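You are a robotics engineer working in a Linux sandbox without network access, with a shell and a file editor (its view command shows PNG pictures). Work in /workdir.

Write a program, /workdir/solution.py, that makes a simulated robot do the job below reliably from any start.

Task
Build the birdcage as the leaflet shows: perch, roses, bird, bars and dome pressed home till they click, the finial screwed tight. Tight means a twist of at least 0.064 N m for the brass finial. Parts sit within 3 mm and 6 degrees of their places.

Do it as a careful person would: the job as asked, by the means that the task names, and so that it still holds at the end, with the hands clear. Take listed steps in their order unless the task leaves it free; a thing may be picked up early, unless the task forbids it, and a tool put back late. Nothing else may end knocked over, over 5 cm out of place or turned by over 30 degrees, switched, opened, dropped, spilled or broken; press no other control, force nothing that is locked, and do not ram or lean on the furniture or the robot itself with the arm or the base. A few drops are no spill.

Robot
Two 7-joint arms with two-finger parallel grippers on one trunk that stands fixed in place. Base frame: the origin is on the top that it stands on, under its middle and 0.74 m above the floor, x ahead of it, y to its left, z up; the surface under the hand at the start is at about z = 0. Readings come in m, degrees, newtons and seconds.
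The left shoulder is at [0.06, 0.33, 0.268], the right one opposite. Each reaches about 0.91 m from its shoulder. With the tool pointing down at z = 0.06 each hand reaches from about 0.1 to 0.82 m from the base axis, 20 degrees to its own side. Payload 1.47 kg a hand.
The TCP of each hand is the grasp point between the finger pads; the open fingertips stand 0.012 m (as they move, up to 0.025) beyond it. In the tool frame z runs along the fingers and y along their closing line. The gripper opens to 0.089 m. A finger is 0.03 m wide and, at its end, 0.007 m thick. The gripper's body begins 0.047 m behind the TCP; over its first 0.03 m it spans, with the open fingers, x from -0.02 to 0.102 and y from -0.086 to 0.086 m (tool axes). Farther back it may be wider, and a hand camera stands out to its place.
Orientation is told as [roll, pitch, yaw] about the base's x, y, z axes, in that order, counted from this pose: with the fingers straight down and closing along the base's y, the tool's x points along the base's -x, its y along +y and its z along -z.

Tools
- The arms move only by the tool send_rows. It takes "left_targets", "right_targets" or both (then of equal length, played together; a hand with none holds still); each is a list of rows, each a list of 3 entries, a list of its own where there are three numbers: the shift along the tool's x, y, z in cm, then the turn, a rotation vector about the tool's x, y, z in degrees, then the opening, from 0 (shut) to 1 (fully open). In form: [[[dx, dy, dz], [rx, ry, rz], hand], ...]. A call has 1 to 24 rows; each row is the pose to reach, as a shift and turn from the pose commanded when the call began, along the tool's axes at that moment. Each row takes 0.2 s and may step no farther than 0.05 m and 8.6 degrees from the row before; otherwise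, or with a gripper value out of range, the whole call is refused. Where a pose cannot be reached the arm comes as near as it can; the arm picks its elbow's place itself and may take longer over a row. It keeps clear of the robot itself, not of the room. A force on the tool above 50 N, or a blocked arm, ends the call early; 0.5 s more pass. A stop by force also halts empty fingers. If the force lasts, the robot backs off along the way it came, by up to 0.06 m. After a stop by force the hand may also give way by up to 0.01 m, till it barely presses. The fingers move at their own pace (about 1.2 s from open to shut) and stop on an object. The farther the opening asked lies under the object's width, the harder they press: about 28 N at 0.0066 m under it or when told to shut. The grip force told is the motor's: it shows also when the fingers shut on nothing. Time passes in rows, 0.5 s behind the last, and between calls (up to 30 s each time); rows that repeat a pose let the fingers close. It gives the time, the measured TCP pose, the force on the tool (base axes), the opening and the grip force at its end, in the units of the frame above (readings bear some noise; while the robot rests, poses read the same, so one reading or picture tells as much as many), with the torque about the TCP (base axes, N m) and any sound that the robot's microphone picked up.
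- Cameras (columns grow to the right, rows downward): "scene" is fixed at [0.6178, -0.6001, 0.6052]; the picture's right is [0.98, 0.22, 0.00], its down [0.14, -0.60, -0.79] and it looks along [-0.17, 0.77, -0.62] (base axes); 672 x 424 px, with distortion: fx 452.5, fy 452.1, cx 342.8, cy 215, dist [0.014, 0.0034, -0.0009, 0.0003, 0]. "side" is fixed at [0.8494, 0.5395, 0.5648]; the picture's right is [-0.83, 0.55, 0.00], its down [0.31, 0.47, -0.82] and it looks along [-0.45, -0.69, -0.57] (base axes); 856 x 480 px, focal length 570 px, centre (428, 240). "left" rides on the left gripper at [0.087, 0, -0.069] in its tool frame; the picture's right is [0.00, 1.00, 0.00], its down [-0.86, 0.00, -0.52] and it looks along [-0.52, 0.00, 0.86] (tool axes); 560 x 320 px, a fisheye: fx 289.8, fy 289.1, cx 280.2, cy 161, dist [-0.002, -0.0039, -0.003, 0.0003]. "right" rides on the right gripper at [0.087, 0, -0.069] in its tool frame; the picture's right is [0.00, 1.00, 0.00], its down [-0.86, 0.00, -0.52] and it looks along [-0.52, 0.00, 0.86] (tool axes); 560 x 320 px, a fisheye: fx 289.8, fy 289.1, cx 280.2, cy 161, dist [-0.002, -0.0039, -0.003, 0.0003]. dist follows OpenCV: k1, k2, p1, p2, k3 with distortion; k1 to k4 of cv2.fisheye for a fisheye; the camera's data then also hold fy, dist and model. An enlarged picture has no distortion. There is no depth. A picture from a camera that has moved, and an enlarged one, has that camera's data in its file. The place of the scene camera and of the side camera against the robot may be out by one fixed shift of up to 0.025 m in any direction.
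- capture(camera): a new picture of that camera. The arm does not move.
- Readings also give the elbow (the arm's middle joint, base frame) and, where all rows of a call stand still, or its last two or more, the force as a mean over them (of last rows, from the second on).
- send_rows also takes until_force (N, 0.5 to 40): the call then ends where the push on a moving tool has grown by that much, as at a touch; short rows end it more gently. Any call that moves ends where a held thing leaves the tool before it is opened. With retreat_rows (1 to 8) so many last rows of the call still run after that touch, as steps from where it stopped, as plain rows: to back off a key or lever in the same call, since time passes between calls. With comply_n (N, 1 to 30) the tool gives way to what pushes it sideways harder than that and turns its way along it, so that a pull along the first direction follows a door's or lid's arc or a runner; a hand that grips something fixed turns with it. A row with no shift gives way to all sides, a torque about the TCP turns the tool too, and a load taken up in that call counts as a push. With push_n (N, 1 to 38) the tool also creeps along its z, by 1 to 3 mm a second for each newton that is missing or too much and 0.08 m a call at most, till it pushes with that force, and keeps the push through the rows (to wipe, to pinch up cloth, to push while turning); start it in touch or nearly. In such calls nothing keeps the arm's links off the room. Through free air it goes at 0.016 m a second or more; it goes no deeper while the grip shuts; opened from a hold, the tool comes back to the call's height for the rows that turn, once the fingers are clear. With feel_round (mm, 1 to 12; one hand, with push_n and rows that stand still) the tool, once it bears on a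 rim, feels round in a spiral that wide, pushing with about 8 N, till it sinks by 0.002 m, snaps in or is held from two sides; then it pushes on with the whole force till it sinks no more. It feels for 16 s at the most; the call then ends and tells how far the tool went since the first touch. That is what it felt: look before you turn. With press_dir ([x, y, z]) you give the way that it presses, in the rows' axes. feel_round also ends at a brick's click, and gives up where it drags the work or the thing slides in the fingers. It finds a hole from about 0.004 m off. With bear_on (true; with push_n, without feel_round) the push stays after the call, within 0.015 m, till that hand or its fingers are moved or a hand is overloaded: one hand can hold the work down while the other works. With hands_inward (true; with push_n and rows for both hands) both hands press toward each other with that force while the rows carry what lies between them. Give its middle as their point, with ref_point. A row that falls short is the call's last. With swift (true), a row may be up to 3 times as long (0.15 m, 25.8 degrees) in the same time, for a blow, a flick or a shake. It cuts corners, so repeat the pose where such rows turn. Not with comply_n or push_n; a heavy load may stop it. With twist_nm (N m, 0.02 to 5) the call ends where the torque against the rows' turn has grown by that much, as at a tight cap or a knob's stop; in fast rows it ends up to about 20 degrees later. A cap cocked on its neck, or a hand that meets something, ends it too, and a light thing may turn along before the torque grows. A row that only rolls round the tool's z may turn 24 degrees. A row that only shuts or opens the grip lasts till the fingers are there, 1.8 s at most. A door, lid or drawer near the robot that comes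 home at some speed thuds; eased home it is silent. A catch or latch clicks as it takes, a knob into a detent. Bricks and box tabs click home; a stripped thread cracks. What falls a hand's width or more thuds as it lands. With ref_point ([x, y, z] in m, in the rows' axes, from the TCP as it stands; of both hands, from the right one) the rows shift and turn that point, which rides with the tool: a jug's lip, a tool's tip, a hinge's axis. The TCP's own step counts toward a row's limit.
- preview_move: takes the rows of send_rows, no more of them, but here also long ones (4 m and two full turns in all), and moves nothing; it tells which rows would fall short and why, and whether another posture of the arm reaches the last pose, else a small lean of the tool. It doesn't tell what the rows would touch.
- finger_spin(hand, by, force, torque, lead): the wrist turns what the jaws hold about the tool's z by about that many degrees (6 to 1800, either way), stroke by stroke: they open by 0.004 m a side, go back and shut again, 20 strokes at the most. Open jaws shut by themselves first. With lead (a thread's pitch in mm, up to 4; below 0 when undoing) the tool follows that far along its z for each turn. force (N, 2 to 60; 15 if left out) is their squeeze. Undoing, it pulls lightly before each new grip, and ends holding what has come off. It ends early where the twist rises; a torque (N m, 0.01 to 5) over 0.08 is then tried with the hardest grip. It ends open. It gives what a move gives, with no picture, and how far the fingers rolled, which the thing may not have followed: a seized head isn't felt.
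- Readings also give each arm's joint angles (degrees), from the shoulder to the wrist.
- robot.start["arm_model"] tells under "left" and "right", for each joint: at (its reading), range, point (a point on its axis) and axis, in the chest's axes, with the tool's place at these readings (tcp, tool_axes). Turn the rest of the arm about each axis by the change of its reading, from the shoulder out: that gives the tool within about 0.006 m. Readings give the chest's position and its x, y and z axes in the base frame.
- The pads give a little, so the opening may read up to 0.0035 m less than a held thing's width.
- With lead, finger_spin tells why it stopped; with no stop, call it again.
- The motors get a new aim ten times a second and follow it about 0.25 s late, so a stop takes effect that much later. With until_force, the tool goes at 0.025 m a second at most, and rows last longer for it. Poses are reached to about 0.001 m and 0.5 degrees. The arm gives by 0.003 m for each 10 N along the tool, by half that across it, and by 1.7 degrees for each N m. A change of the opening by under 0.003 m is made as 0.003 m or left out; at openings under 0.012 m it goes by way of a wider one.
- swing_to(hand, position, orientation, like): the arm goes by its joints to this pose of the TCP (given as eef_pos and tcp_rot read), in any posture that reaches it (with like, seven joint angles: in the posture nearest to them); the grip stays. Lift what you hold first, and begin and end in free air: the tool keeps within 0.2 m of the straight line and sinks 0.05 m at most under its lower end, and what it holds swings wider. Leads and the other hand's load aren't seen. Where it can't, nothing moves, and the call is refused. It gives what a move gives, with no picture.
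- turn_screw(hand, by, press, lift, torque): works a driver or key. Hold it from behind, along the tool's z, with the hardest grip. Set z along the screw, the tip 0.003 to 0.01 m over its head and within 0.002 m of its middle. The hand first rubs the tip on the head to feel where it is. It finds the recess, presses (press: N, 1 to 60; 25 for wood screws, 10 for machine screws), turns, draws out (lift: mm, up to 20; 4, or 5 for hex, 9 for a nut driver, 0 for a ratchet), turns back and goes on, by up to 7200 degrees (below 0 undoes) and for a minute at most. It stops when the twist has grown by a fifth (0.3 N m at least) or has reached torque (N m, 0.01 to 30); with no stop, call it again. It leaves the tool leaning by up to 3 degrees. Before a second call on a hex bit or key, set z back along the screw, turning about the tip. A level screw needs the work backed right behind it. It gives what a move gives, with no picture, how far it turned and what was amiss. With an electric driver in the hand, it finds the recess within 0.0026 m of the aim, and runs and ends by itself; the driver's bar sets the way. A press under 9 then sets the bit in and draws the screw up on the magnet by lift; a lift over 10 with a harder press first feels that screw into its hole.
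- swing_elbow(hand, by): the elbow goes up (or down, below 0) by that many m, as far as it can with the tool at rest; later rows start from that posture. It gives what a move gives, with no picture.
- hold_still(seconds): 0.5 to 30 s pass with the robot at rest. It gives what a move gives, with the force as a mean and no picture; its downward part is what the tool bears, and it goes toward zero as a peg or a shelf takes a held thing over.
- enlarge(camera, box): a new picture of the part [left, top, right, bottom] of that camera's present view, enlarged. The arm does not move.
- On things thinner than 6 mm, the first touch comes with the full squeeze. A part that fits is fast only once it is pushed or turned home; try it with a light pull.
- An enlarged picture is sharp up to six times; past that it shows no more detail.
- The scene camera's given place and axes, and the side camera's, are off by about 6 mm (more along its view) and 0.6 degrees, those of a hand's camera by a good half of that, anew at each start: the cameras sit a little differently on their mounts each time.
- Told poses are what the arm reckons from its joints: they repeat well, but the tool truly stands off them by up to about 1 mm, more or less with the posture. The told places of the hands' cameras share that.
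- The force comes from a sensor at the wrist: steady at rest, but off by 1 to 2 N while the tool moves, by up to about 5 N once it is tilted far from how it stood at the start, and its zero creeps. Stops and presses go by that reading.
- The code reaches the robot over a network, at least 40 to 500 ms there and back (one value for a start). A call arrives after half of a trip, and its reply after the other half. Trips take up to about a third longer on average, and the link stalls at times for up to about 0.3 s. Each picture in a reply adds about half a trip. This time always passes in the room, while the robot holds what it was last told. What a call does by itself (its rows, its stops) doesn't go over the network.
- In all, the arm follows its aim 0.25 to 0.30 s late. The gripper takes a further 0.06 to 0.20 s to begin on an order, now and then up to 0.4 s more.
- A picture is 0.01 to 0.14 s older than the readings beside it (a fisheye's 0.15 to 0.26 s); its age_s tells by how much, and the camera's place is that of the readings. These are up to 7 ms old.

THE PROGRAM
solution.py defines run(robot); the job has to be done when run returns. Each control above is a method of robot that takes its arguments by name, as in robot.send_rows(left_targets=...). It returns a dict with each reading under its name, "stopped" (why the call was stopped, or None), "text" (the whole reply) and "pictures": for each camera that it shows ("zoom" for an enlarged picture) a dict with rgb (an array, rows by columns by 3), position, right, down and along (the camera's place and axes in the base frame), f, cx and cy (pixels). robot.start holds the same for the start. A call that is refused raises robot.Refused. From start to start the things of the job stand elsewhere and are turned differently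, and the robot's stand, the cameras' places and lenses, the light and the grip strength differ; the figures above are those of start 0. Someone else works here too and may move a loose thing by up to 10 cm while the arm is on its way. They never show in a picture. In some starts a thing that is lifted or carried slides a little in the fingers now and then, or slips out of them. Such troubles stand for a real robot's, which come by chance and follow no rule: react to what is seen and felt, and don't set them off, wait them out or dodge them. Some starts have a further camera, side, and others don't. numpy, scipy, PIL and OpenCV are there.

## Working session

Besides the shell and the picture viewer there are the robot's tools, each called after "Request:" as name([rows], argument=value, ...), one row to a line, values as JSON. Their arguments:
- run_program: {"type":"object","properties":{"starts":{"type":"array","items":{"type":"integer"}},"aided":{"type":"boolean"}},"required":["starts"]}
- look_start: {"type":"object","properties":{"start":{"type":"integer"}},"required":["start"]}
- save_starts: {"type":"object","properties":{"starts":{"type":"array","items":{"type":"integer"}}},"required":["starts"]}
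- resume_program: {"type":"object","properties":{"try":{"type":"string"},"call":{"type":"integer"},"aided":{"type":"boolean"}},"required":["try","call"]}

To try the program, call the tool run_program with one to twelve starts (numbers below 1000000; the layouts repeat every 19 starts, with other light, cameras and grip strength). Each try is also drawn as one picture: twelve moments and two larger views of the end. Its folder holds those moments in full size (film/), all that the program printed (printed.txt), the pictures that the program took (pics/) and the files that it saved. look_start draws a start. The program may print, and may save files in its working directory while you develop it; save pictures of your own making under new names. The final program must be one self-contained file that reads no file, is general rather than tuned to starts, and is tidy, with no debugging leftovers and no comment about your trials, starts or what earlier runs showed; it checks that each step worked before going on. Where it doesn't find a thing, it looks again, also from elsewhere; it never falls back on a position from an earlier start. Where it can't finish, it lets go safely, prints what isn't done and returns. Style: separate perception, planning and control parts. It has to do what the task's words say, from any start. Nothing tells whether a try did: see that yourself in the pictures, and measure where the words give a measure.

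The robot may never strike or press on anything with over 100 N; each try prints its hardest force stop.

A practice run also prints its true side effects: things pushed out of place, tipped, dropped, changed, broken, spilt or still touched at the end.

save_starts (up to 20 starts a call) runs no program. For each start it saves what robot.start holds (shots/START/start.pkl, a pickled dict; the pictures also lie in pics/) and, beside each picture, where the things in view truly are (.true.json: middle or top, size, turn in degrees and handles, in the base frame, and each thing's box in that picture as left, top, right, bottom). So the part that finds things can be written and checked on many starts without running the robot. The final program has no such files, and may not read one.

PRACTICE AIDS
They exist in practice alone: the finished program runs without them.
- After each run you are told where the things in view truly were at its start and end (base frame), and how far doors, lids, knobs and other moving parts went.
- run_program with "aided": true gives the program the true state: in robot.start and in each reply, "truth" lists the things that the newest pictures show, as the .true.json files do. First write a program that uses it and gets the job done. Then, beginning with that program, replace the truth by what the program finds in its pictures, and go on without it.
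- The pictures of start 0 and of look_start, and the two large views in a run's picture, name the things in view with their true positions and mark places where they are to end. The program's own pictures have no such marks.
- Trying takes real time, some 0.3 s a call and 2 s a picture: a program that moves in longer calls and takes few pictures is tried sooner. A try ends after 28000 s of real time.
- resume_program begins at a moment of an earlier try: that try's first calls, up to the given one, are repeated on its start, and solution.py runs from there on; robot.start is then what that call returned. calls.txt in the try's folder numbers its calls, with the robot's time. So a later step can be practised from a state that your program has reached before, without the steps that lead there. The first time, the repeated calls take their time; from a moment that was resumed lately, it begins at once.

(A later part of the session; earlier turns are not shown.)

```bash
cd /workdir; ls; wc -l src/*.py; cat src/a_geometry.py src/b_shapes.py
```

```text
L
build.py
dev
dump.py
grid.py
pics
runs
shots
solution.py
src
start0
v
x
   103 src/a_geometry.py
   181 src/b_shapes.py
   276 src/c_vision.py
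   389 src/d_finding.py
   465 src/e_planning.py
   232 src/f_control.py
   374 src/g_job.py
  2020 total
"""Builds the birdcage: perch, roses, bird, bars, ring, dome and finial, in the leaflet's order.

The file has six parts: geometry, the shapes of the parts, perception, planning, control and the job.
Lengths are in metres and angles in degrees, except in the shapes, which are given in millimetres.
"""
import contextlib
import copy
import functools
import heapq
import itertools
from dataclasses import dataclass, replace

import cv2
import numpy as np
from scipy.spatial import cKDTree
from scipy.spatial.transform import Rotation

# ======================================================================================================
# Geometry: a pose is a 4 x 4 matrix
# ======================================================================================================

MM = 0.001
X, Y, Z = np.eye(3)
ORIGIN = np.zeros(3)
FINGERS_DOWN = np.diag([-1.0, 1.0, -1.0])


def unit(vector):
    vector = np.asarray(vector, float)
    return vector / np.linalg.norm(vector)


def turn(axis, angle):
    return cv2.Rodrigues(unit(axis) * np.radians(angle))[0]


def turn_vector(rotation):
    return Rotation.from_matrix(rotation).as_rotvec()


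def heading(angle):
    return turn(Z, angle)[:, 0]


def bearing(vector):
    return np.degrees(np.arctan2(vector[1], vector[0]))


def angle_between(a, b):
    return np.degrees(np.arccos(np.clip(unit(a) @ unit(b), -1, 1)))


def axes(z, x):
    """The rotation with this z axis whose x axis lies nearest to x."""
    z = unit(z)
    x = unit(x - z * (z @ x))
    return np.column_stack([x, np.cross(z, x), z])


def pose(rotation=np.eye(3), position=ORIGIN):
    result = np.eye(4)
    result[:3, :3], result[:3, 3] = rotation, position
    return result


def inverse(frame):
    return pose(frame[:3, :3].T, -frame[:3, :3].T @ frame[:3, 3])


def carry(frame, points):
    return np.asarray(points) @ frame[:3, :3].T + frame[:3, 3]


def shifted(frame, shift):
    return pose(frame[:3, :3], frame[:3, 3] + shift)


def twisted(frame, twist, pivot):
    """The frame shifted by twist[:3] and turned about the pivot by the rotation vector twist[3:]."""
    rotation = cv2.Rodrigues(np.asarray(twist[3:], float))[0]
    return pose(rotation, pivot - rotation @ pivot + twist[:3]) @ frame


def twist_to(start, end):
    """The shift and the rotation vector, about the start's origin, that lead from one pose to another."""
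    return np.r_[end[:3, 3] - start[:3, 3], turn_vector(end[:3, :3] @ start[:3, :3].T)]


def turned_from(start, end):
    """How far one pose is turned against another, clockwise as seen from above: from -45 to 315 degrees."""
    return (bearing(start[:3, 0]) - bearing(end[:3, 0]) + 45) % 360 - 45


def between(start, end, share):
    return twisted(start, twist_to(start, end) * share, start[:3, 3])


def fingers_down(position, yaw):
    return pose(turn(Z, yaw) @ FINGERS_DOWN, position)


def backed(tool, distance):
    return shifted(tool, -distance * tool[:3, 2])


# ======================================================================================================
# Shapes: unions of convex solids, each given by points on its surface. A part's origin is the middle of
# the face with which it bears on its seat, and its z axis points up when it is fitted.
# ======================================================================================================

class Shape:
    """solids make the outline; each of the rings is a centre and the radii of level circles that show there."""

    def __init__(self, solids, rings=(), known_by_rings=False):
        self.solids = [np.asarray(solid) * MM for solid in solids]
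        self.rings = [(np.array(centre) * MM, np.array(radii) * MM) for centre, *radii in rings]
        self.known_by_rings = known_by_rings
        points = np.vstack(self.solids)
        self.middle = (points.min(0) + points.max(0)) / 2
        self.radius = np.linalg.norm(points - self.middle, axis=1).max()
        self.cloud = thinned(points, 2 * MM)
        self.outlined_up_to = points[:, 2].max() + MM

    def foot(self):
        """This shape with only its peg and the face that it bears on outlined."""
        foot = copy.copy(self)
        foot.outlined_up_to = 0.5 * MM
        return foot


def thinned(points, spacing):
    return points[np.unique(np.round(points / spacing), axis=0, return_index=True)[1]]


def circle(radius, height, count=48):
    angles = np.linspace(0, 2 * np.pi, count, endpoint=False)
    return np.column_stack([radius * np.cos(angles), radius * np.sin(angles), np.full(count, height)])


def lathe(*profile, count=48):
    """A convex solid of revolution through these (height, radius) pairs."""
    heights, radii = np.array(profile, float).T
    levels = np.union1d(heights, np.arange(heights[0], heights[-1], 4))
    return np.vstack([circle(np.interp(z, heights, radii), z, count) for z in levels])


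def ellipsoid(centre, radii, pitch=0, count=500):
    heights = np.linspace(-1, 1, count)
    angles = np.arange(count) * np.pi * (3 - np.sqrt(5))
    widths = np.sqrt(1 - heights ** 2)
    ball = np.column_stack([widths * np.cos(angles), widths * np.sin(angles), heights])
    return (ball * radii) @ turn(Y, pitch).T + centre


def rod(start, end, radius, end_radius=None):
    along = np.subtract(end, start)
    profile = (0, radius), (np.linalg.norm(along), radius if end_radius is None else end_radius)
    return carry(pose(axes(along, Y), start), lathe(*profile, count=16))


def block(low, high, spacing):
    """Points on the faces of a box."""
    ticks = [np.linspace(a, b, int(abs(b - a) / spacing) + 2) for a, b in zip(low, high)]
    points = np.stack(np.meshgrid(*ticks), axis=-1).reshape(-1, 3)
    return points[np.any((points == low) | (points == high), axis=1)]


def annulus(inner, outer, bottom, top, pieces=24):
    edges = [circle(radius, z, 4 * pieces) for radius in (inner, outer) for z in (bottom, top)]
    return [np.vstack([np.roll(edge, -4 * piece, 0)[:5] for edge in edges]) for piece in range(pieces)]


def spun(points, angles):
    return [np.asarray(points) @ turn(Z, angle).T for angle in angles]


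# The plinth's x axis points to the side on which the roses stand.
BAR_ANGLES = 22.5 + 45 * np.arange(8)
BAR_HOLES = spun([52, 0, 0], BAR_ANGLES)
ROSE_HOLES = [np.array([19.9, side * 21, 0]) for side in (-1, 1)]

PLINTH_BODY = [np.vstack([lathe((-17, 63), (-4, 63), (0, 60.5), count=96)] + [circle(r, 0) for r in range(5, 60, 5)])]
PLINTH_HOLES = ([(ORIGIN, 4.15, 5.55)] + [(hole, 2.2, 3.65) for hole in ROSE_HOLES]
                + [(hole, 3.1, 4.55) for hole in BAR_HOLES])
PLINTH = Shape(PLINTH_BODY)
PERCH = Shape([lathe((-10, 2.9), (-8.9, 3.95), (0, 3.95)), lathe((0, 9), (2.8, 9), (6.5, 5)),
               lathe((6.5, 5), (16.4, 6.75), (29.5, 5)), lathe((29.5, 5), (33.5, 7), (40, 7), (41, 6.1))])
ROSE = Shape([lathe((-9, 1.1), (-7.9, 1.9), (0, 1.9)), lathe((0, 4.8), (1, 5)),
              lathe((1.5, 14), (3, 15.3), (8, 13), (13, 5))])
BIRD = Shape([lathe((-9, 1.1), (-7.9, 1.9), (0, 1.9)), lathe((0, 5), (3, 5)),
              ellipsoid((0, 0, 12.2), (17.4, 10.8, 11)), ellipsoid((-12.3, 0, 24.2), (7.45, 7.45, 7.45)),
              rod((-18, 0, 24.2), (-24.7, 0, 24.2), 2, 0.2), ellipsoid((20, 0, 20), (11.9, 5.9, 2.2), -32)]
             + [ellipsoid((3.4, side * 8.3, 14.5), (11.5, 3, 5.2), -14) for side in (-1, 1)])
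BAR = Shape([lathe((-10, 2), (-9, 2.95), (0, 2.95)), lathe((0, 5), (3.7, 5), (6.5, 3.2)), lathe((6.5, 3), (88, 3)),
             lathe((88, 3), (93, 6), (99.3, 6), (100, 5.3)), lathe((100, 2.95), (107, 2.95), (110, 1.5))])
RING = Shape(annulus(43, 61, 0, 9), [((0, 0, 9), 43.3), ((0, 0, 9), 60.5)]
             + [(hole + (0, 0, 9), 3.4) for hole in BAR_HOLES], True)
RIB = [(45 * np.cos(angle), 0, 3.3 + 45 * np.sin(angle)) for angle in np.radians(np.linspace(0, 78, 7))]
DOME = Shape(annulus(40, 42.8, -7, 0) + annulus(40, 48, 0, 3.2)
             + [piece for ends in zip(RIB, RIB[1:]) for piece in spun(rod(*ends, 1.6), BAR_ANGLES)]
             + [lathe((45, 11), (61, 11), (62, 10)), lathe((62, 3), (70, 3), (71, 2.2))],
             [((0, 0, 3.2), 40), ((0, 0, 62), 10), ((0, 0, 71), 2.2)])
FINIAL = Shape([lathe((0, 9.3), (3, 12), (12, 12), (22, 3)), lathe((22, 3), (27, 1))])
STAND = Shape([lathe((-14, 9), (0, 6.5))], [(ORIGIN, 6.5)])


@dataclass(frozen=True, eq=False)
class Kind:
    name: str
    shape: Shape
    colour: str
    count: int
    period: int          # the turn about its z axis after which it looks the same; 0 for a round thing
    rests: tuple         # the ways it may rest: (what is up in its own frame, mm above the surface)
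    peg: float = 0.0     # how far it reaches into its seat
    entry: float = 4.5 * MM      # the depth from which on it is surely in the seat and not on its rim
    force: float = 30.0          # the most newtons with which it is pressed home

    def alike(self, place, step=15):
        """All the poses that can't be told from this one."""
        if not self.period:
            place = pose(axes(place[:3, 2], Z + X / 20), place[:3, 3])
        return [place @ pose(turn(Z, angle)) for angle in range(0, 360, self.period or step)]


plinth = Kind('plinth', PLINTH, 'mint', 1, 0, ((Z, 0),))
ring = Kind('ring', RING, 'mint', 1, 45, ((Z, 8), (Z, 0)), 10 * MM, force=8)
dome = Kind('dome', DOME, 'white', 1, 45, ((Z, 0),), 7 * MM, 3.2 * MM)
bird = Kind('bird', BIRD, 'blue', 1, 360,
            ((Z, 5), *(((-0.07, side * 0.94, tilt), 0) for side in (-1, 1) for tilt in (-0.35, 0.35))), 9 * MM)
rose = Kind('rose', ROSE, 'mauve green', 2, 0, ((Z, 0), (Z, 5), ((0.65, 0, 0.76), 0), (-Z, 0)), 9 * MM, force=14)
finial = Kind('finial', FINIAL, 'brass', 1, 0, ((Z, 0), (X, 0), ((0.79, 0, -0.61), 0)), 9 * MM, 2 * MM)
perch = Kind('perch', PERCH, 'wood', 1, 0, (((1, 0, -0.055), 0),), 10 * MM)
bar = Kind('bar', BAR, 'white', 8, 0, ((X, 0),), 10 * MM)
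stand = Kind('stand', STAND, 'wood', 24, 0, ((Z, 0),))

# What each part is fitted to, in the plinth's frame.
HOLES = Shape(PLINTH_BODY, PLINTH_HOLES, True)
HOSTS = {perch: HOLES, rose: HOLES, bird: HOLES, bar: HOLES,
         ring: Shape([solid / MM + hole for hole in BAR_HOLES for solid in BAR.solids[2:]]),
         dome: Shape(annulus(43, 61, 100, 109), [(hole + (0, 0, 109), 3.4) for hole in BAR_HOLES], True),
         finial: Shape([solid / MM + (0, 0, 109) for solid in DOME.solids], [((0, 0, 171), 10), ((0, 0, 180), 2.2)])}

BOARD_HEIGHT, PLINTH_TOP = 11 * MM, 28 * MM
LEAFLET_HEIGHT, LEAFLET_SLOPE = 0.27, 1.45
FULL_OPENING = 0.0888


@dataclass(eq=False)
class Thing:
    kind: Kind
    place: np.ndarray
    score: float = 0.0

    @property
    def middle(self):
        return carry(self.place, self.kind.shape.middle)

    @property
    def cloud(self):
        return carry(self.place, self.kind.shape.cloud)


def fingertips(opening):
    """How far the fingertips stand beyond the tool's centre point; the fingers swing on 55 mm links."""
    return np.sqrt(0.055 ** 2 - (opening / 2 - 0.0089) ** 2) - 0.03


@functools.lru_cache(maxsize=None)
def gripper_boxes(opening):
    """The lowest and highest corners of boxes, in the tool's frame, that together hold the gripper."""
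    tip, pad = fingertips(opening) / MM, opening / 2 / MM
    knuckle, knuckle_height = (np.interp(opening, (0, 0.03, FULL_OPENING), at) for at in ((55, 69, 89), (-25, -34, -54)))
    side = [((-16, pad, tip - 42), (16, pad + 6.5, tip)), ((-10, pad, tip - 50), (10, pad + 13.5, tip - 9)),
            ((-16, pad, -80), (16, pad + 30, tip - 42)), ((-17, pad, -95), (17, knuckle, knuckle_height))]
    other_side = [((low[0], -high[1], low[2]), (high[0], -low[1], high[2])) for low, high in side]
    body = [((-24, -54, -80), (32, 54, -45)), ((-41, -54, -190), (41, 54, -80)), ((-59, -19, -123), (-30, 19, -79)),
            ((30, -16, -130), (80, 16, -85)), ((74, -16, -105), (112, 16, -64))]
    return np.array(side + other_side + body) * MM


@functools.lru_cache(maxsize=None)
def gripper_solids(opening):
    return [block(low, high, 6 * MM) for low, high in gripper_boxes(opening)]
```

```bash
cd /workdir; cat src/c_vision.py src/d_finding.py
```

```text
# ======================================================================================================
# Perception, part 1: pictures, and fitting the outline of a shape to the edges in them
# ======================================================================================================

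DIRECTIONS = 12       # edge directions told apart when searching
CLEAR_EDGE = 2.0      # change of colour per pixel from which on an edge counts in full
USUAL_BOARD_HUE = np.array([0.28, -0.01])
COLOURS = (           # log(red / green) and log(blue / green), less those of the pink board
    ('pink', 0, 0), ('pink', 0.09, -0.01), ('mint', -0.35, -0.08), ('mint', -0.33, -0.03), ('white', -0.22, -0.05),
    ('white', -0.13, -0.09), ('blue', -0.44, 0.09), ('mauve', -0.07, 0.22), ('mauve', 0.1, 0.14), ('mauve', 0.1, 0.35),
    ('green', -0.33, -0.52), ('wood', -0.07, -0.28), ('wood', 0.04, -0.38), ('brass', 0, -0.8))


def hues(rgb):
    logs = np.log(cv2.GaussianBlur(rgb.astype(np.float32), (0, 0), 0.8) + 4)
    return logs[..., ::2] - logs[..., 1:2]


def board_hue(rgb, expected):
    """The hue of the pink board in a picture, which stands for the cast of the camera and the light."""
    seen = hues(rgb)[::3, ::3].reshape(-1, 2)
    pinkish = np.all(np.abs(seen - expected - (0.03, -0.02)) < (0.17, 0.14), axis=1)
    return np.median(seen[pinkish], axis=0) if pinkish.mean() > 0.08 else expected


class Picture:
    """The colours and the edges of one picture, and the lens that took it."""

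    def __init__(self, data, cast):
        lab = cv2.cvtColor(data['rgb'].astype(np.float32) / 255, cv2.COLOR_RGB2Lab)
        self.size = np.array(lab.shape[1::-1])
        self.focal = np.array([data['f'], data.get('fy', data['f'])])
        self.centre = np.array([data['cx'], data['cy']])
        self.fisheye = np.array(data['dist']) if data.get('model') == 'fisheye' else None
        self.smooth = cv2.GaussianBlur(lab * np.float32([1, 2, 2]), (0, 0), 0.9)
        red, blue = np.moveaxis(hues(data['rgb']) - np.float32(cast), 2, 0)
        self._colours = np.uint8(np.argmin([(red - colour[1]) ** 2 + (blue - colour[2]) ** 2 for colour in COLOURS], axis=0))
        self._edges = {}

    def coloured(self, names):
        return np.array([colour[0] in names.split() for colour in COLOURS])[self._colours]

    def bent(self, angle):
        return angle * np.polyval(np.r_[self.fisheye[::-1], 1], angle ** 2)

    def project(self, points):
        if self.fisheye is None:
            flat = points[:, :2] / np.maximum(points[:, 2:], MM)
        else:
            across = np.maximum(np.hypot(points[:, 0], points[:, 1]), 1e-9)
            flat = points[:, :2] * (self.bent(np.minimum(np.arctan2(across, points[:, 2]), 1.4)) / across)[:, None]
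        return flat * self.focal + self.centre

    def rays(self, pixels):
        flat = (pixels - self.centre) / self.focal
        if self.fisheye is not None:
            angle = seen = np.maximum(np.linalg.norm(flat, axis=1), 1e-9)
            for _ in range(4):
                angle = angle + seen - self.bent(angle)
            flat = flat * (np.tan(angle) / seen)[:, None]
        return np.column_stack([flat, np.ones(len(flat))])

    def contains(self, pixels, margin=2):
        return np.all((pixels >= margin) & (pixels < self.size - margin - 1), axis=-1)

    def edges(self, cell):
        """For each direction, how clear (0 to 255) an edge across it lies in each cell of so many pixels."""
        if cell not in self._edges:
            dx, dy = (cv2.Sobel(self.smooth, -1, *order, scale=1 / 8) for order in ((1, 0), (0, 1)))
            xx, xy, yy = (cv2.blur((a * b).sum(2), (3, 3)) for a, b in ((dx, dx), (dx, dy), (dy, dy)))
            strength = np.sqrt(np.abs(xx + yy)) + 1e-6
            cosine, sine = (xx - yy) / strength ** 2, 2 * xy / strength ** 2
            maps = []
            for angle in np.arange(DIRECTIONS) * 2 * np.pi / DIRECTIONS:
                agrees = np.clip(3 * (cosine * np.float32(np.cos(angle)) + sine * np.float32(np.sin(angle))) - 1.6, 0, 1)
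                clear = agrees * strength ** 2 / (strength ** 2 + CLEAR_EDGE ** 2)
                maps.append(np.uint8(255 * cv2.blur(clear, (cell | 1, cell | 1))[::cell, ::cell] + 0.5))
            self._edges[cell] = np.array(maps)
        return self._edges[cell]


@dataclass
class View:
    """A picture, the pose of its camera, and a mask of what stands in front of the things looked for."""
    picture: Picture
    camera: np.ndarray
    hidden: np.ndarray

    def project(self, points):
        return self.picture.project(carry(inverse(self.camera), np.atleast_2d(points)))

    def pixel_size(self, point):
        return np.linalg.norm(point - self.camera[:3, 3]) / self.picture.focal[0]

    def shows(self, pixels):
        return self.picture.contains(pixels) & (looked_up(self.hidden, pixels) == 0)

    def ray(self, pixel):
        return unit(self.camera[:3, :3] @ self.picture.rays(pixel[None])[0])

    def relative_to(self, frame):
        return replace(self, camera=inverse(frame) @ self.camera)

    def silhouette(self, solids, place, depth=np.inf):
        mask = np.zeros(self.hidden.shape, np.uint8)
        for solid in solids:
            local = carry(inverse(self.camera) @ place, solid)
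            local = local[(local[:, 2] > 5 * MM) & (np.linalg.norm(local, axis=1) < depth)]
            if len(local) > 2:
                hull = cv2.convexHull(np.clip(self.picture.project(local), -9000, 9000).astype(np.float32))
                cv2.fillConvexPoly(mask, np.round(hull * 16).astype(np.int32), 1, shift=4)
        return mask

    def behind(self, solids, place, margin=1.5 * MM, depth=np.inf):
        """This view, with these solids, as far as they are nearer than depth, added to what hides."""
        width = 2 * int(margin / self.pixel_size(place[:3, 3]) + 1.5) + 1
        return replace(self, hidden=self.hidden | cv2.dilate(self.silhouette(solids, place, depth), np.ones((width, width))))


def looked_up(image, pixels):
    columns, rows = np.moveaxis(np.clip(np.round(pixels).astype(int), 0, np.array(image.shape[1::-1]) - 1), -1, 0)
    return image[rows, columns]


def sampled(image, pixels):
    return cv2.remap(image, pixels.astype(np.float32), None, cv2.INTER_LINEAR, borderMode=cv2.BORDER_REPLICATE)


def along_polygon(points, pixels, spacing):
    """Evenly spaced places on a closed polygon: their points in space, their pixels and their normals."""
    sides = np.roll(pixels, -1, 0) - pixels
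    lengths = np.linalg.norm(sides, axis=1) + 1e-9
    ends = np.cumsum(lengths)
    places = np.arange(spacing / 2, ends[-1], spacing)
    side = np.searchsorted(ends, places)
    share = (1 - (ends[side] - places) / lengths[side])[:, None]
    return (points[side] + share * (np.roll(points, -1, 0) - points)[side], pixels[side] + share * sides[side],
            sides[side, ::-1] * (1, -1) / lengths[side, None])


def border(solids, local, view, spacing):
    """The curve round the silhouette of solids that have this pose in the camera's frame."""
    covered, borders = np.zeros(view.hidden.shape, np.uint8), []
    for solid in solids:
        pixels = np.clip(view.picture.project(carry(local, solid)), -2000, 2000)
        hull = cv2.convexHull(pixels.astype(np.float32), returnPoints=False)[:, 0]
        cv2.fillConvexPoly(covered, np.round(pixels[hull] * 16).astype(np.int32), 1, shift=4)
        borders.append(along_polygon(solid[hull], pixels[hull], spacing))
    return chosen(joined(borders), lambda _, pixels, normals: looked_up(covered, pixels + 2 * normals) == 0)


def outline(shape, place, view):
    """The visible curves of a shape, each as points in its own frame, their pixels and their normals."""
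    local = inverse(view.camera) @ place
    spacing = max(2.0, 0.5 * MM / view.pixel_size(carry(place, shape.middle)))
    curves = []
    for centre, radii in shape.rings:
        if inverse(local)[2, 3] > centre[2]:
            circles = [circle(radius, 0, 48 if radius < 20 * MM else 128) + centre for radius in radii]
            curves.append(joined([along_polygon(points, view.picture.project(carry(local, points)), spacing)
                                  for points in circles]))
    if not (curves and shape.known_by_rings):
        curves.append(border(shape.solids, local, view, spacing))
    return [chosen(curve, lambda points, pixels, _: view.shows(pixels) & (points[:, 2] < shape.outlined_up_to))
            for curve in curves]


def joined(curves):
    return tuple(map(np.vstack, zip(*curves)))


def chosen(curve, test):
    keep = test(*curve)
    return tuple(column[keep] for column in curve)


def best_shift(view, pixels, normals, reach, pixel_size):
    """The shift in the picture, up to reach, that lays most of an outline on edges, and how much it lays."""
    cell = int(np.clip(0.6 * MM / pixel_size, 1, 4))
    maps = view.picture.edges(cell)
    every = max(1, len(pixels) // 200)
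    steps = np.arange(-int(reach / pixel_size / cell + 1), int(reach / pixel_size / cell + 1) + 1)
    direction = np.round(np.arctan2(normals[::every, 1], normals[::every, 0]) / np.pi * DIRECTIONS).astype(int)
    cells = np.round(pixels[::every] / cell).astype(int)
    columns = np.clip(cells[:, 0, None, None] + steps[None, None, :], 0, maps.shape[2] - 1)
    rows = np.clip(cells[:, 1, None, None] + steps[None, :, None], 0, maps.shape[1] - 1)
    scores = maps[direction[:, None, None] % DIRECTIONS, rows, columns].mean(0) / 255
    row, column = np.unravel_index(np.argmax(scores), scores.shape)
    return steps[[column, row]] * cell, scores[row, column]


def nearest_edges(view, pixels, normals, reach):
    """How far along each normal the clearest near edge lies (pixels), and how clear it is (0 to 1)."""
    steps = np.arange(-int(2 * reach) - 3, int(2 * reach) + 4) / 2
    across = pixels[:, None] + steps[:, None] * normals[:, None]
    sideways = (normals[:, ::-1] * (1, -1))[:, None]
    left, middle, right = (sampled(view.picture.smooth, across + side * sideways) for side in (-1.5, 0, 1.5))
    profile = (left + middle + right) / 3
    change = np.linalg.norm(profile[:, 2:] - profile[:, :-2], axis=2)
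    askew = np.linalg.norm(left - right, axis=2)[:, 1:-1] / 3
    inner = change[:, 1:-1]
    peaks = (inner >= change[:, :-2]) & (inner > change[:, 2:])
    worth = np.maximum(inner - askew[:, 1:-1], 0) * peaks
    best = np.argmax(np.sqrt(worth) * np.exp(-0.5 * (steps[2:-2] / reach) ** 2), axis=1)
    index = np.arange(len(best))
    before, peak, after = (change[index, best + step] for step in range(3))
    offset = steps[2:-2][best] + np.clip(0.25 * (after - before) / np.maximum(2 * peak - before - after, 1e-6), -0.5, 0.5)
    worth = worth[index, best]
    return offset, worth ** 2 / (worth ** 2 + CLEAR_EDGE ** 2)


def spread(shift, tilt):
    """How far a pose may be off: shifts in mm and turns in degrees, each one number or one per axis."""
    return np.r_[np.broadcast_to(shift, 3) * MM, np.radians(np.broadcast_to(tilt, 3))]


FIXED = spread(1e-3, 1e-3)


@dataclass
class Fit:
    place: np.ndarray
    score: float                  # the share of the visible outline that lies on edges
    camera_error: np.ndarray      # a correction that all the cameras share, in their own axes


def fit(shape, guess, views, leeway, reach=4 * MM, pivot=None, camera_leeway=FIXED):
    """The pose near the guess at which the shape's outline lies best on the edges of all the views."""
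    pivot = carry(guess, shape.middle) if pivot is None else pivot
    scale = np.r_[leeway, camera_leeway]
    free = np.flatnonzero(scale > np.r_[FIXED, FIXED])
    state = np.zeros(12)

    def placed(state):
        values = state * scale
        return twisted(guess, values[:6], pivot), twisted(np.eye(4), values[6:], ORIGIN)

    def misses(state, matches):
        place, error = placed(state)
        return np.concatenate([
            ((view.picture.project(carry(inverse(view.camera @ error) @ place, points)) - pixels) * normals).sum(1) / noise
            for view, points, pixels, normals, _, noise in matches])

    def matched(stage):
        place, error = placed(state)
        for view in views:
            seen, size = replace(view, camera=view.camera @ error), view.pixel_size(pivot)
            curves = outline(shape, place, seen)
            for points, pixels, normals in curves if stage == 'by curve' else [joined(curves)]:
                if len(points) < 10:
                    continue
                if stage in ('as a whole', 'by curve'):
                    shift, _ = best_shift(seen, pixels, normals, reach if stage == 'as a whole' else 2.5 * MM, size)
                    yield view, points, pixels + shift, normals, np.ones(len(points)), max(MM / size, 2)
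                else:
                    width = max(stage / size, 1.5)
                    offsets, clear = nearest_edges(seen, pixels, normals, width)
                    yield view, points, pixels + offsets[:, None] * normals, normals, clear, width / 2

    for stage in ['as a whole', 'by curve' if shape.known_by_rings else 1.5 * MM, MM, 0.7 * MM, 0.5 * MM, 0.35 * MM]:
        matches = list(matched(stage))
        if not matches:
            return Fit(guess, 0.0, np.eye(4))
        clear = np.concatenate([match[4] for match in matches])
        for step in range(3):
            miss = misses(state, matches)
            if step == 0:
                slopes = np.column_stack([misses(state + 1e-3 * np.eye(12)[i], matches) - miss for i in free]) / 1e-3
            weights = 0.2 * clear / (1 if step == 0 and isinstance(stage, str) else 1 + miss ** 2) ** 2
            state[free] -= np.linalg.solve(slopes.T @ (slopes * weights[:, None]) + np.eye(len(free)),
                                           slopes.T @ (weights * miss) + state[free])
    on_edges = clear * (np.abs(misses(state, matches)) < 2)
    place, error = placed(state)
    return Fit(place, on_edges.mean(), error)


# ======================================================================================================
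# Perception, part 2: finding the things on the table
# ======================================================================================================

CELL = 2 * MM
TABLE = np.array([[0.18, -0.62], [0.66, 0.62]])      # the corners of the area that is searched
BUD, PETALS, CALYX = np.outer((8.5, 3, -1), Z) * MM  # the middles of a rose's parts
SEEN, SURE = 0.17, 0.35                              # scores from which on a thing is taken to be there


def area_round(point, radius):
    return np.array([point[:2] - radius, point[:2] + radius])


def cells_of(area):
    return np.stack(np.meshgrid(*(np.arange(low, high, CELL) for low, high in area.T), indexing='ij'), axis=-1)


def ground_map(views, colour, cells, height):
    """For each cell at this height, the share of the views that show this colour there; steep views count most."""
    points = np.insert(cells.reshape(-1, 2), 2, height, axis=1)
    coloured, seen = 0, 1e-9
< truncated lines 301-407 >
...))))

    mark, pixel = BUD, peak((red - yellow) / (lightness + 10) * mauve)
    petals = patch(mauve, pixel)
    flower = patch(mauve | green, peak(green))
    if min((flower & mauve).sum(), (flower & green).sum() / 2) * size ** 2 > 60 * MM ** 2:
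        within = cv2.fillConvexPoly(np.zeros_like(view.hidden), np.int32(hull(flower & mauve)), 1) > 0
        if green[within].mean() > 0.25:
            mark, pixel, petals = CALYX, peak(green & within), flower
    if petals.sum() * size ** 2 < 60 * MM ** 2 or not view.shows(pixel[::-1] + circle(6 * MM / size, 0, 12)[:, :2]).all():
        return None
    return mark, np.array(pixel[::-1]), hull(petals)


def centre_of(hull):
    moments = cv2.moments(hull)
    return np.array([moments['m10'], moments['m01']]) / max(moments['m00'], 1)


def overlap(hull, other):
    """The area that two hulls share, over that which they cover together."""
    shared = cv2.intersectConvexConvex(hull, other)[0]
    return shared / (cv2.contourArea(hull) + cv2.contourArea(other) - shared)


def fit_rose(guesses, views):
    """A rose's ragged edge tells little; it is placed, from the best of these guesses, by its marks and its hull."""
    middle = carry(guesses[0], ROSE.middle)
    sightings = [(view, *marks) for view in views for marks in [rose_marks(view, middle)] if marks]

    def fitted(guess):
        slopes, misses, overlaps = [np.diag([0.02, 0.02, 0.5])], [ORIGIN], []
        for view, mark, marked, hull in sightings:
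            facing = (view.camera[:3, 3] - middle) @ guess[:3, :3] @ (mark - PETALS) > 0
            petals = cv2.convexHull(np.float32(view.project(carry(guess, ROSE.solids[-1]))))
            overlaps.append(facing * overlap(hull, np.float32(petals + centre_of(hull) - centre_of(petals))))
            whole = min(1.1 * cv2.contourArea(hull) / cv2.contourArea(petals), 1) ** 6
            for point, pixel, weight in zip(carry(guess, (mark, PETALS)), (marked, centre_of(hull)), (1, whole)):
                slopes.append(weight * axes(view.ray(pixel), X + Y)[:, :2].T)
                misses.append(slopes[-1] @ (view.camera[:3, 3] - point))
        shift, (squares,) = np.linalg.lstsq(np.vstack(slopes), np.concatenate(misses))[:2]
        likeness = np.exp(-squares / len(sightings) / (3 * MM) ** 2) * np.mean(overlaps) ** 2
        return Thing(rose, shifted(guess, shift), likeness)

    return max(map(fitted, guesses), key=lambda thing: thing.score) if sightings else Thing(rose, guesses[0])


class Scene:
    """What is known of the table: the board, the leaflet, the loose things and what is built so far."""

    def __init__(self):
        self.table = TABLE                    # the corners of the part of that area that is table
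        self.board = pose(), np.zeros(2)      # its pose, and half its size
        self.leaflet = 0, 0, 0                # the x of its foot, and its least and greatest y
        self.known = False                    # whether the things are still thought to be where they were seen
        self.loose = []
        self.plinth = None
        self.built = []                       # the fitted things, with their places told in the plinth's frame

    def cage(self):
        if self.plinth is None:
            return []
        return [self.plinth] + [Thing(thing.kind, self.plinth.place @ thing.place) for thing in self.built]

    def things(self, *besides):
        """All the things but these things and those of these kinds."""
        return [thing for thing in self.cage() + self.loose if thing not in besides and thing.kind not in besides]

    def of_kind(self, kind):
        return [thing for thing in self.loose if thing.kind is kind]

    def beyond_board(self, spots):
        """How far outside the board's edge these places (x, y) lie."""
        place, half = self.board
        return (np.abs((spots - place[:2, 3]) @ place[:2, :2]) - half).max(-1)

    def surface(self, spots):
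        return BOARD_HEIGHT * (self.beyond_board(spots) < 0)

    def support(self, spot):
        """The height of what a thing rests on at a place (x, y)."""
        on_plinth = self.plinth and np.linalg.norm(spot - self.plinth.place[:2, 3]) < 0.06
        return PLINTH_TOP if on_plinth else self.surface(spot)

    def rests_at(self, kind, spot):
        return [shifted(place, (*spot, self.support(spot))) for place in attitudes(kind)]

    def unsunk(self, kind, place):
        """This pose, raised if the kind would reach below the surface there."""
        cloud = carry(place, kind.shape.cloud)
        return shifted(place, max(self.surface(cloud.mean(0)[:2]) - cloud[:, 2].min(), 0) * Z)

    def behind_leaflet(self, spots, margin=0.0):
        """How far behind the leaflet's foot these places (x, y) lie; 0 before it and beside it."""
        foot, low, high = self.leaflet
        return np.maximum(foot - spots[..., 0], 0) * (spots[..., 1] > low - margin) * (spots[..., 1] < high + margin)

    def screened(self, view, point, others):
        """The view, with what stands between the camera and this point hidden, and all roses round about."""
        towards = point - view.camera[:3, 3]
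        for thing in others:
            if np.linalg.norm(np.cross(thing.middle - point, unit(towards))) < thing.kind.shape.radius + 0.07:
                depth = np.inf if thing.kind is rose else np.linalg.norm(towards) - 6 * MM
                view = view.behind(thing.kind.shape.solids, thing.place, 0.5 * MM, depth)
        return view

    def read_fixtures(self, views):
        mint, pink = largest_patch(views, 'mint', TABLE, 0), largest_patch(views, 'pink', TABLE, BOARD_HEIGHT)
        if len(mint):
            self.table = np.percentile(mint, (0.3, 99.7), axis=0)
        if len(pink):
            centre, size, angle = cv2.minAreaRect(pink.astype(np.float32))
            self.board = pose(turn(Z, angle), (*centre, 0)), np.array(size) / 2 + 7 * MM
        white = largest_patch(views, 'white', np.array([[TABLE[0, 0], -0.45], [0.32, 0.45]]), 0)
        if len(white):
            foot = np.percentile(white[:, 0], 99)
            self.leaflet = foot + CELL, *np.percentile(white[np.abs(white[:, 0] - foot + 0.01) < 0.006, 1], (0, 100))

    def misleading(self, colour, cells):
        """Where the floor, the leaflet or the board's rim may have this colour."""
        wrong = self.behind_leaflet(cells, 0.05) > 0.012
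        if colour in ('wood', 'brass', 'white'):
            wrong |= np.any((cells < self.table[0] + 0.01) | (cells > self.table[1] - 0.01), axis=-1)
        if colour == 'white':
            wrong |= (self.behind_leaflet(cells - (0.012, 0)) > 0) | (np.abs(self.beyond_board(cells) + 0.005) < 0.01)
        return wrong

    def candidates(self, kind, views, area, most):
        """Groups of poses: one group for each of the spots where the colours best suit the kind."""
        places, cells = attitudes(kind), cells_of(area)
        height = BOARD_HEIGHT + (17 if kind.colour == 'mint' else 9) * MM
        share = ground_map(views, kind.colour, cells, height) * ~self.misleading(kind.colour, cells)
        suits = np.zeros((len(places), *share.shape), np.float16)
        for suit, place in zip(suits, places):
            suit[:] = cv2.filter2D(share, -1, footprint(kind.shape, place), borderType=cv2.BORDER_CONSTANT)
        best, apart = suits.max(0), int(0.9 * kind.shape.radius / CELL) + 2
        for _ in range(most):
            peak = np.array(np.unravel_index(np.argmax(best), best.shape))
            if best[tuple(peak)] < 0.25:
                return
            low, high = np.maximum(peak - 4, 0), peak + 5
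            near = suits[:, low[0]:high[0], low[1]:high[1]]
            group = []
            for index in np.argsort(-near.max((1, 2)))[:48]:
                spot = area[0] + CELL * (low + np.unravel_index(np.argmax(near[index]), near.shape[1:]))
                group.append(shifted(places[index], (*spot, self.surface(spot) if kind is plinth else self.support(spot))))
            yield group
            low = np.maximum(peak - apart, 0)
            best[low[0]:peak[0] + apart, low[1]:peak[1] + apart] = 0

    def best_fit(self, kind, places, views, others):
        """The thing of this kind, fitted from the likeliest of these poses, that the views bear out best."""
        middle = carry(places[0], kind.shape.middle)
        views = [self.screened(view, middle, others) for view in sharpest(views, carry(places[0], kind.shape.cloud))]
        views.sort(key=lambda view: view.pixel_size(middle) * (1 if view.shows(view.project(middle))[0] else 3))
        views = views[:1 if kind is plinth else 3]
        if not views:
            return Thing(kind, places[0])
        if kind is rose:
            return fit_rose(self.rests_at(rose, middle[:2]), views)
        if len(places) > 3:
            places = sorted(places, key=lambda place: -sum(edge_share(kind.shape, place, view, 8 * MM)
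                                                           for view in views[:2]))
            places = places[:3] + [place for place in places[3:] if place[2, 2] > 0.99][:1]

        def fitted(place, reach):
            result = fit(kind.shape, place, views, leeway_of(kind, place), reach)
            return Thing(kind, result.place, result.score)

        best = max((fitted(place, 8 * MM) for place in places), key=lambda thing: thing.score)
        best = max(best, fitted(best.place, 2 * MM), key=lambda thing: thing.score)
        return Thing(kind, self.unsunk(kind, best.place), best.score * colour_share(kind, best.place, views))

    def find(self, kind, views, area, wanted, others, guesses=(), enough=SURE):
        """Up to so many things of this kind that the views show in the area, besides the other things."""
        found = distinct([self.best_fit(kind, [guess], views, others) for guess in guesses])
        sure = [thing for thing in found if thing.score > enough]
        if len(sure) < wanted:
            free = views
            for thing in others + sure:
                if thing.kind.colour == kind.colour:
                    free = [view.behind(thing.kind.shape.solids, thing.place) for view in free]
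            groups = self.candidates(kind, free, area, wanted - len(sure) + 2)
            found = distinct(found + [self.best_fit(kind, group, views, others + sure) for group in groups])
        return found[:wanted]

    def read_things(self, views, missing):
        """Finds the stands and the loose parts anew; missing tells how many of each kind are to be found."""
        stands = self.find(stand, views, TABLE, stand.count, self.cage())
        seats = [pose(position=thing.place[:3, 3]) for thing in stands]
        earlier, self.loose = self.loose, []
        for kind in (ring, dome, bird, rose, finial, perch, bar):
            guesses = [thing.place for thing in earlier if thing.kind is kind] + (seats if kind in (perch, bar) else [])
            if missing[kind]:
                self.loose += self.find(kind, views, TABLE, missing[kind], self.things(), guesses)
        lying = [thing.cloud for thing in self.of_kind(perch) + self.of_kind(finial) if abs(thing.place[2, 2]) < 0.9]
        self.loose += [thing for thing in stands
                       if all(np.linalg.norm((cloud - thing.middle)[:, :2], axis=1).min() > 4 * MM for cloud in lying)]

    def cage_turned(self, place, views, step):
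        """The plinth's pose, turned about its axis to where the free holes and the coloured parts show best."""
        seats = [thing.place[:3, 3] / MM for thing in self.built]
        free = [hole for hole in PLINTH_HOLES if not any(np.allclose(hole[0], seat) for seat in seats)]
        holes = [Shape(PLINTH_BODY, [hole], True) for hole in free]

        def likeness(turned):
            return (sum(edge_share(hole, turned, view, 1.5 * MM) for hole in holes for view in views) / len(views)
                    + sum(3 * colour_share(thing.kind, turned @ thing.place, views)
                          for thing in self.built if thing.kind in (rose, bird)))

        return max((place @ pose(turn(Z, angle)) for angle in range(0, 360, step)), key=likeness)

    def read_plinth(self, views):
        """Finds the plinth by its rim and its turn by what is on it, and tells whether it is there."""
        found = self.best_fit(plinth, [self.plinth.place], views, self.cage()[1:]) if self.plinth else None
        if found is None or found.score < SURE:
            found = next(iter(self.find(plinth, views, TABLE, 1, [])), None)
        if found is None or found.score < 0.25:
            return False
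        view = min(sharpest(views, found.cloud), key=lambda view: view.pixel_size(found.middle))
        start = pose(axes(Z, (self.plinth or found).place[:3, 0]), (*found.place[:2, 3], PLINTH_TOP))
        place = fit(PLINTH, start, [view], spread((5, 5, 0.01), 0.01), 8 * MM).place
        self.plinth = Thing(plinth, self.cage_turned(place, [view], 3), found.score)
        return True

    def find_again(self, thing, view):
        """Looks for a loose thing round its place in a close view, and tells whether it is there."""
        found = self.find(thing.kind, [view], area_round(thing.middle, 0.03), 1, self.things(thing), [thing.place], 0.6)
        if found:
            thing.place, thing.score = found[0].place, found[0].score
        return bool(found)

    def refit(self, thing, views):
        """Sets a loose thing's place by close views, and tells whether the last of them bears that out."""
        views = [self.screened(view, thing.middle, self.things(thing)) for view in views]
        if thing.kind is rose:
            found = fit_rose(self.rests_at(rose, thing.middle[:2]), views[-3:])
            there = found.score > SURE and rose_marks(views[-1], thing.middle) is not None
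            thing.place = found.place if there else thing.place
            return there
        shape = thing.kind.shape
        place = fit(shape, thing.place, views[-3:], leeway_of(thing.kind, thing.place), 4 * MM).place
        result = fit(shape, place, views[-1:], spread((1, 1, 0.1), 0.1), 2 * MM)
        if result.score > 0.3:
            thing.place = self.unsunk(thing.kind, result.place)
        return result.score > 0.3

    def refit_cage(self, views, host):
        """Sets the plinth's place by close views of a host, and tells whether they bear that out."""
        place = self.plinth.place
        top = carry(place, host.cloud)[:, 2].max()
        for thing in self.things():
            if np.linalg.norm(thing.middle - self.plinth.middle) < 0.2 and thing.cloud[:, 2].max() > top + 3 * MM:
                views = [view.behind(thing.kind.shape.solids, thing.place) for view in views]
        result = fit(host, place, views, spread((4, 4, 1), (0.2, 0.2, 4)), 8 * MM)
        note('sight', result.score, twist_to(place, result.place) / spread(1, 1), views=views, shape=host, place=result.place)
        if result.score > 0.5:
            self.plinth.place = result.place
        return result.score > 0.5
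```

```bash
cd /workdir; sed -n 20,135p src/d_finding.py
```

```text
def ground_map(views, colour, cells, height):
    """For each cell at this height, the share of the views that show this colour there; steep views count most."""
    points = np.insert(cells.reshape(-1, 2), 2, height, axis=1)
    coloured, seen = 0, 1e-9
    for view in views:
        pixels, rays = view.project(points), view.camera[:3, 3] - points
        weight = view.shows(pixels) * (rays[:, 2] ** 2 / (rays ** 2).sum(1)) ** 4
        coloured, seen = coloured + weight * looked_up(view.picture.coloured(colour), pixels), seen + weight
    return (coloured / seen).reshape(cells.shape[:2]).astype(np.float32)


def largest_patch(views, colour, area, height):
    """The places in the largest patch of this colour, with its gaps closed and its thin parts left out."""
    cells = cells_of(area)
    mask = (ground_map(views, colour, cells, height) > 0.5).astype(np.uint8)
    for operation in (cv2.MORPH_CLOSE, cv2.MORPH_OPEN):
        mask = cv2.morphologyEx(mask, operation, np.ones((7, 7)))
    count, labels, sizes, _ = cv2.connectedComponentsWithStats(mask)
    return cells[labels == (1 + np.argmax(sizes[1:, cv2.CC_STAT_AREA]) if count > 1 else -1)]


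def resting(kind, up, lift):
    """A pose in which the kind rests on a surface at height 0, with its middle over the origin."""
    rotation = axes(up, X + Z / 100).T
    middle, lowest = rotation @ kind.shape.middle, (kind.shape.cloud @ rotation[2]).min()
    return pose(rotation, (-middle[0], -middle[1], lift * MM - lowest))


@functools.lru_cache(maxsize=None)
def attitudes(kind):
    return [pose(turn(Z, angle)) @ resting(kind, up, lift) for up, lift in kind.rests
            for angle in np.arange(0, (kind.period or 1) if abs(up[2]) == 1 else 360, 7.5)]


def footprint(shape, place):
    """A filter for ground maps that gives 1 where the shape's plan is filled and all round it is empty."""
    half = int(shape.radius / CELL) + 5
    plan = np.zeros((2 * half + 1, 2 * half + 1), np.uint8)
    for solid in shape.solids:
        hull = cv2.convexHull((carry(place, solid)[:, 1::-1] / CELL + half).astype(np.float32))
        cv2.fillConvexPoly(plan, np.round(hull * 16).astype(np.int32), 1, shift=4)
    margin = cv2.dilate(plan, np.ones((7, 7))) - cv2.dilate(plan, np.ones((3, 3)))
    return (plan / plan.sum() - 0.6 * margin / margin.sum()).astype(np.float32)


def colour_share(kind, place, views):
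    """How much of what the views show of the kind's silhouette has the kind's colour."""
    masks = [view.silhouette(kind.shape.solids, place) > view.hidden for view in views]
    return (sum(view.picture.coloured(kind.colour)[mask].sum() for view, mask in zip(views, masks))
            / max(sum(mask.sum() for mask in masks), 1))


def edge_share(shape, place, view, reach):
    _, pixels, normals = joined(outline(shape, place, view))
    size = view.pixel_size(carry(place, shape.middle))
    return best_shift(view, pixels, normals, reach, size)[1] if len(pixels) >= 10 else 0.0


def leeway_of(kind, place):
    """How far a resting thing may be off a guess; one that stands upright hardly leans."""
    height, tilt = (0.3, 0.2) if kind in (plinth, stand) else (1, 0.5 if place[2, 2] > 0.999 else 5)
    return spread((5, 5, height), (tilt, tilt, 6))


def sharpest(views, points):
    """For each place of a camera, the view that shows these points best."""
    best = {}
    for view in sorted(views, key=lambda view: -view.pixel_size(points[0])):
        share, place = view.picture.contains(view.project(points)).mean(), tuple(np.round(view.camera[:3, 3], 2))
        if share > (0.9 if place in best else 0.4):
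            best[place] = view
    return list(best.values())


def distinct(things):
    """The things that fit well enough, best first, and each only once."""
    kept = []
    for thing in sorted(things, key=lambda thing: -thing.score):
        if thing.score > SEEN and all(np.linalg.norm(thing.middle - other.middle) > 0.015 for other in kept):
            kept.append(thing)
    return kept


def fit_held(load, views):
    """Fits a thing in the fingers to views from all round it: first as a whole, then by the peg that has to enter."""
    shape, peg = load.kind.shape, -load.kind.peg / 2 * Z
    first = fit(shape.foot() if load.kind is rose else shape, load.place, views, spread(3, 5), 8 * MM,
                camera_leeway=spread(1, 0.1))
    if load.kind is finial:
        return first
    views = [replace(view, camera=view.camera @ first.camera_error) for view in views]
    return fit(shape.foot(), first.place, views, spread(1, 0.3), 1.5 * MM, carry(first.place, peg), spread(0.3, 0.01))


def rose_marks(view, point):
    """A rose near a point shows its bud or its calyx: which, at what pixel, and the hull round its petals; or None."""
    size, (column, row) = view.pixel_size(point), view.project(point)[0]
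    rows, columns = np.ogrid[:len(view.hidden), :len(view.hidden[0])]
    near = (view.hidden == 0) & (np.hypot(columns - column, rows - row) < 0.03 / size)
    mauve, green = (view.picture.coloured(colour) & near for colour in rose.colour.split())
    lightness, red, yellow = np.moveaxis(view.picture.smooth, 2, 0)

    def peak(image):
        return np.unravel_index(np.argmax(cv2.GaussianBlur(np.float32(image), (0, 0), 3 * MM / size)), image.shape)

    def patch(mask, pixel):
        labels = cv2.connectedComponents(np.uint8(cv2.GaussianBlur(np.float32(mask), (0, 0), 1.2 * MM / size) > 0.08))[1]
        return mask & (labels == labels[pixel]) & (np.hypot(columns - pixel[1], rows - pixel[0]) < 0.022 / size)

    def hull(mask):
        return np.float32(cv2.convexHull(cv2.findNonZero(np.uint8(mask))))

    mark, pixel = BUD, peak((red - yellow) / (lightness + 10) * mauve)
    petals = patch(mauve, pixel)
    flower = patch(mauve | green, peak(green))
```

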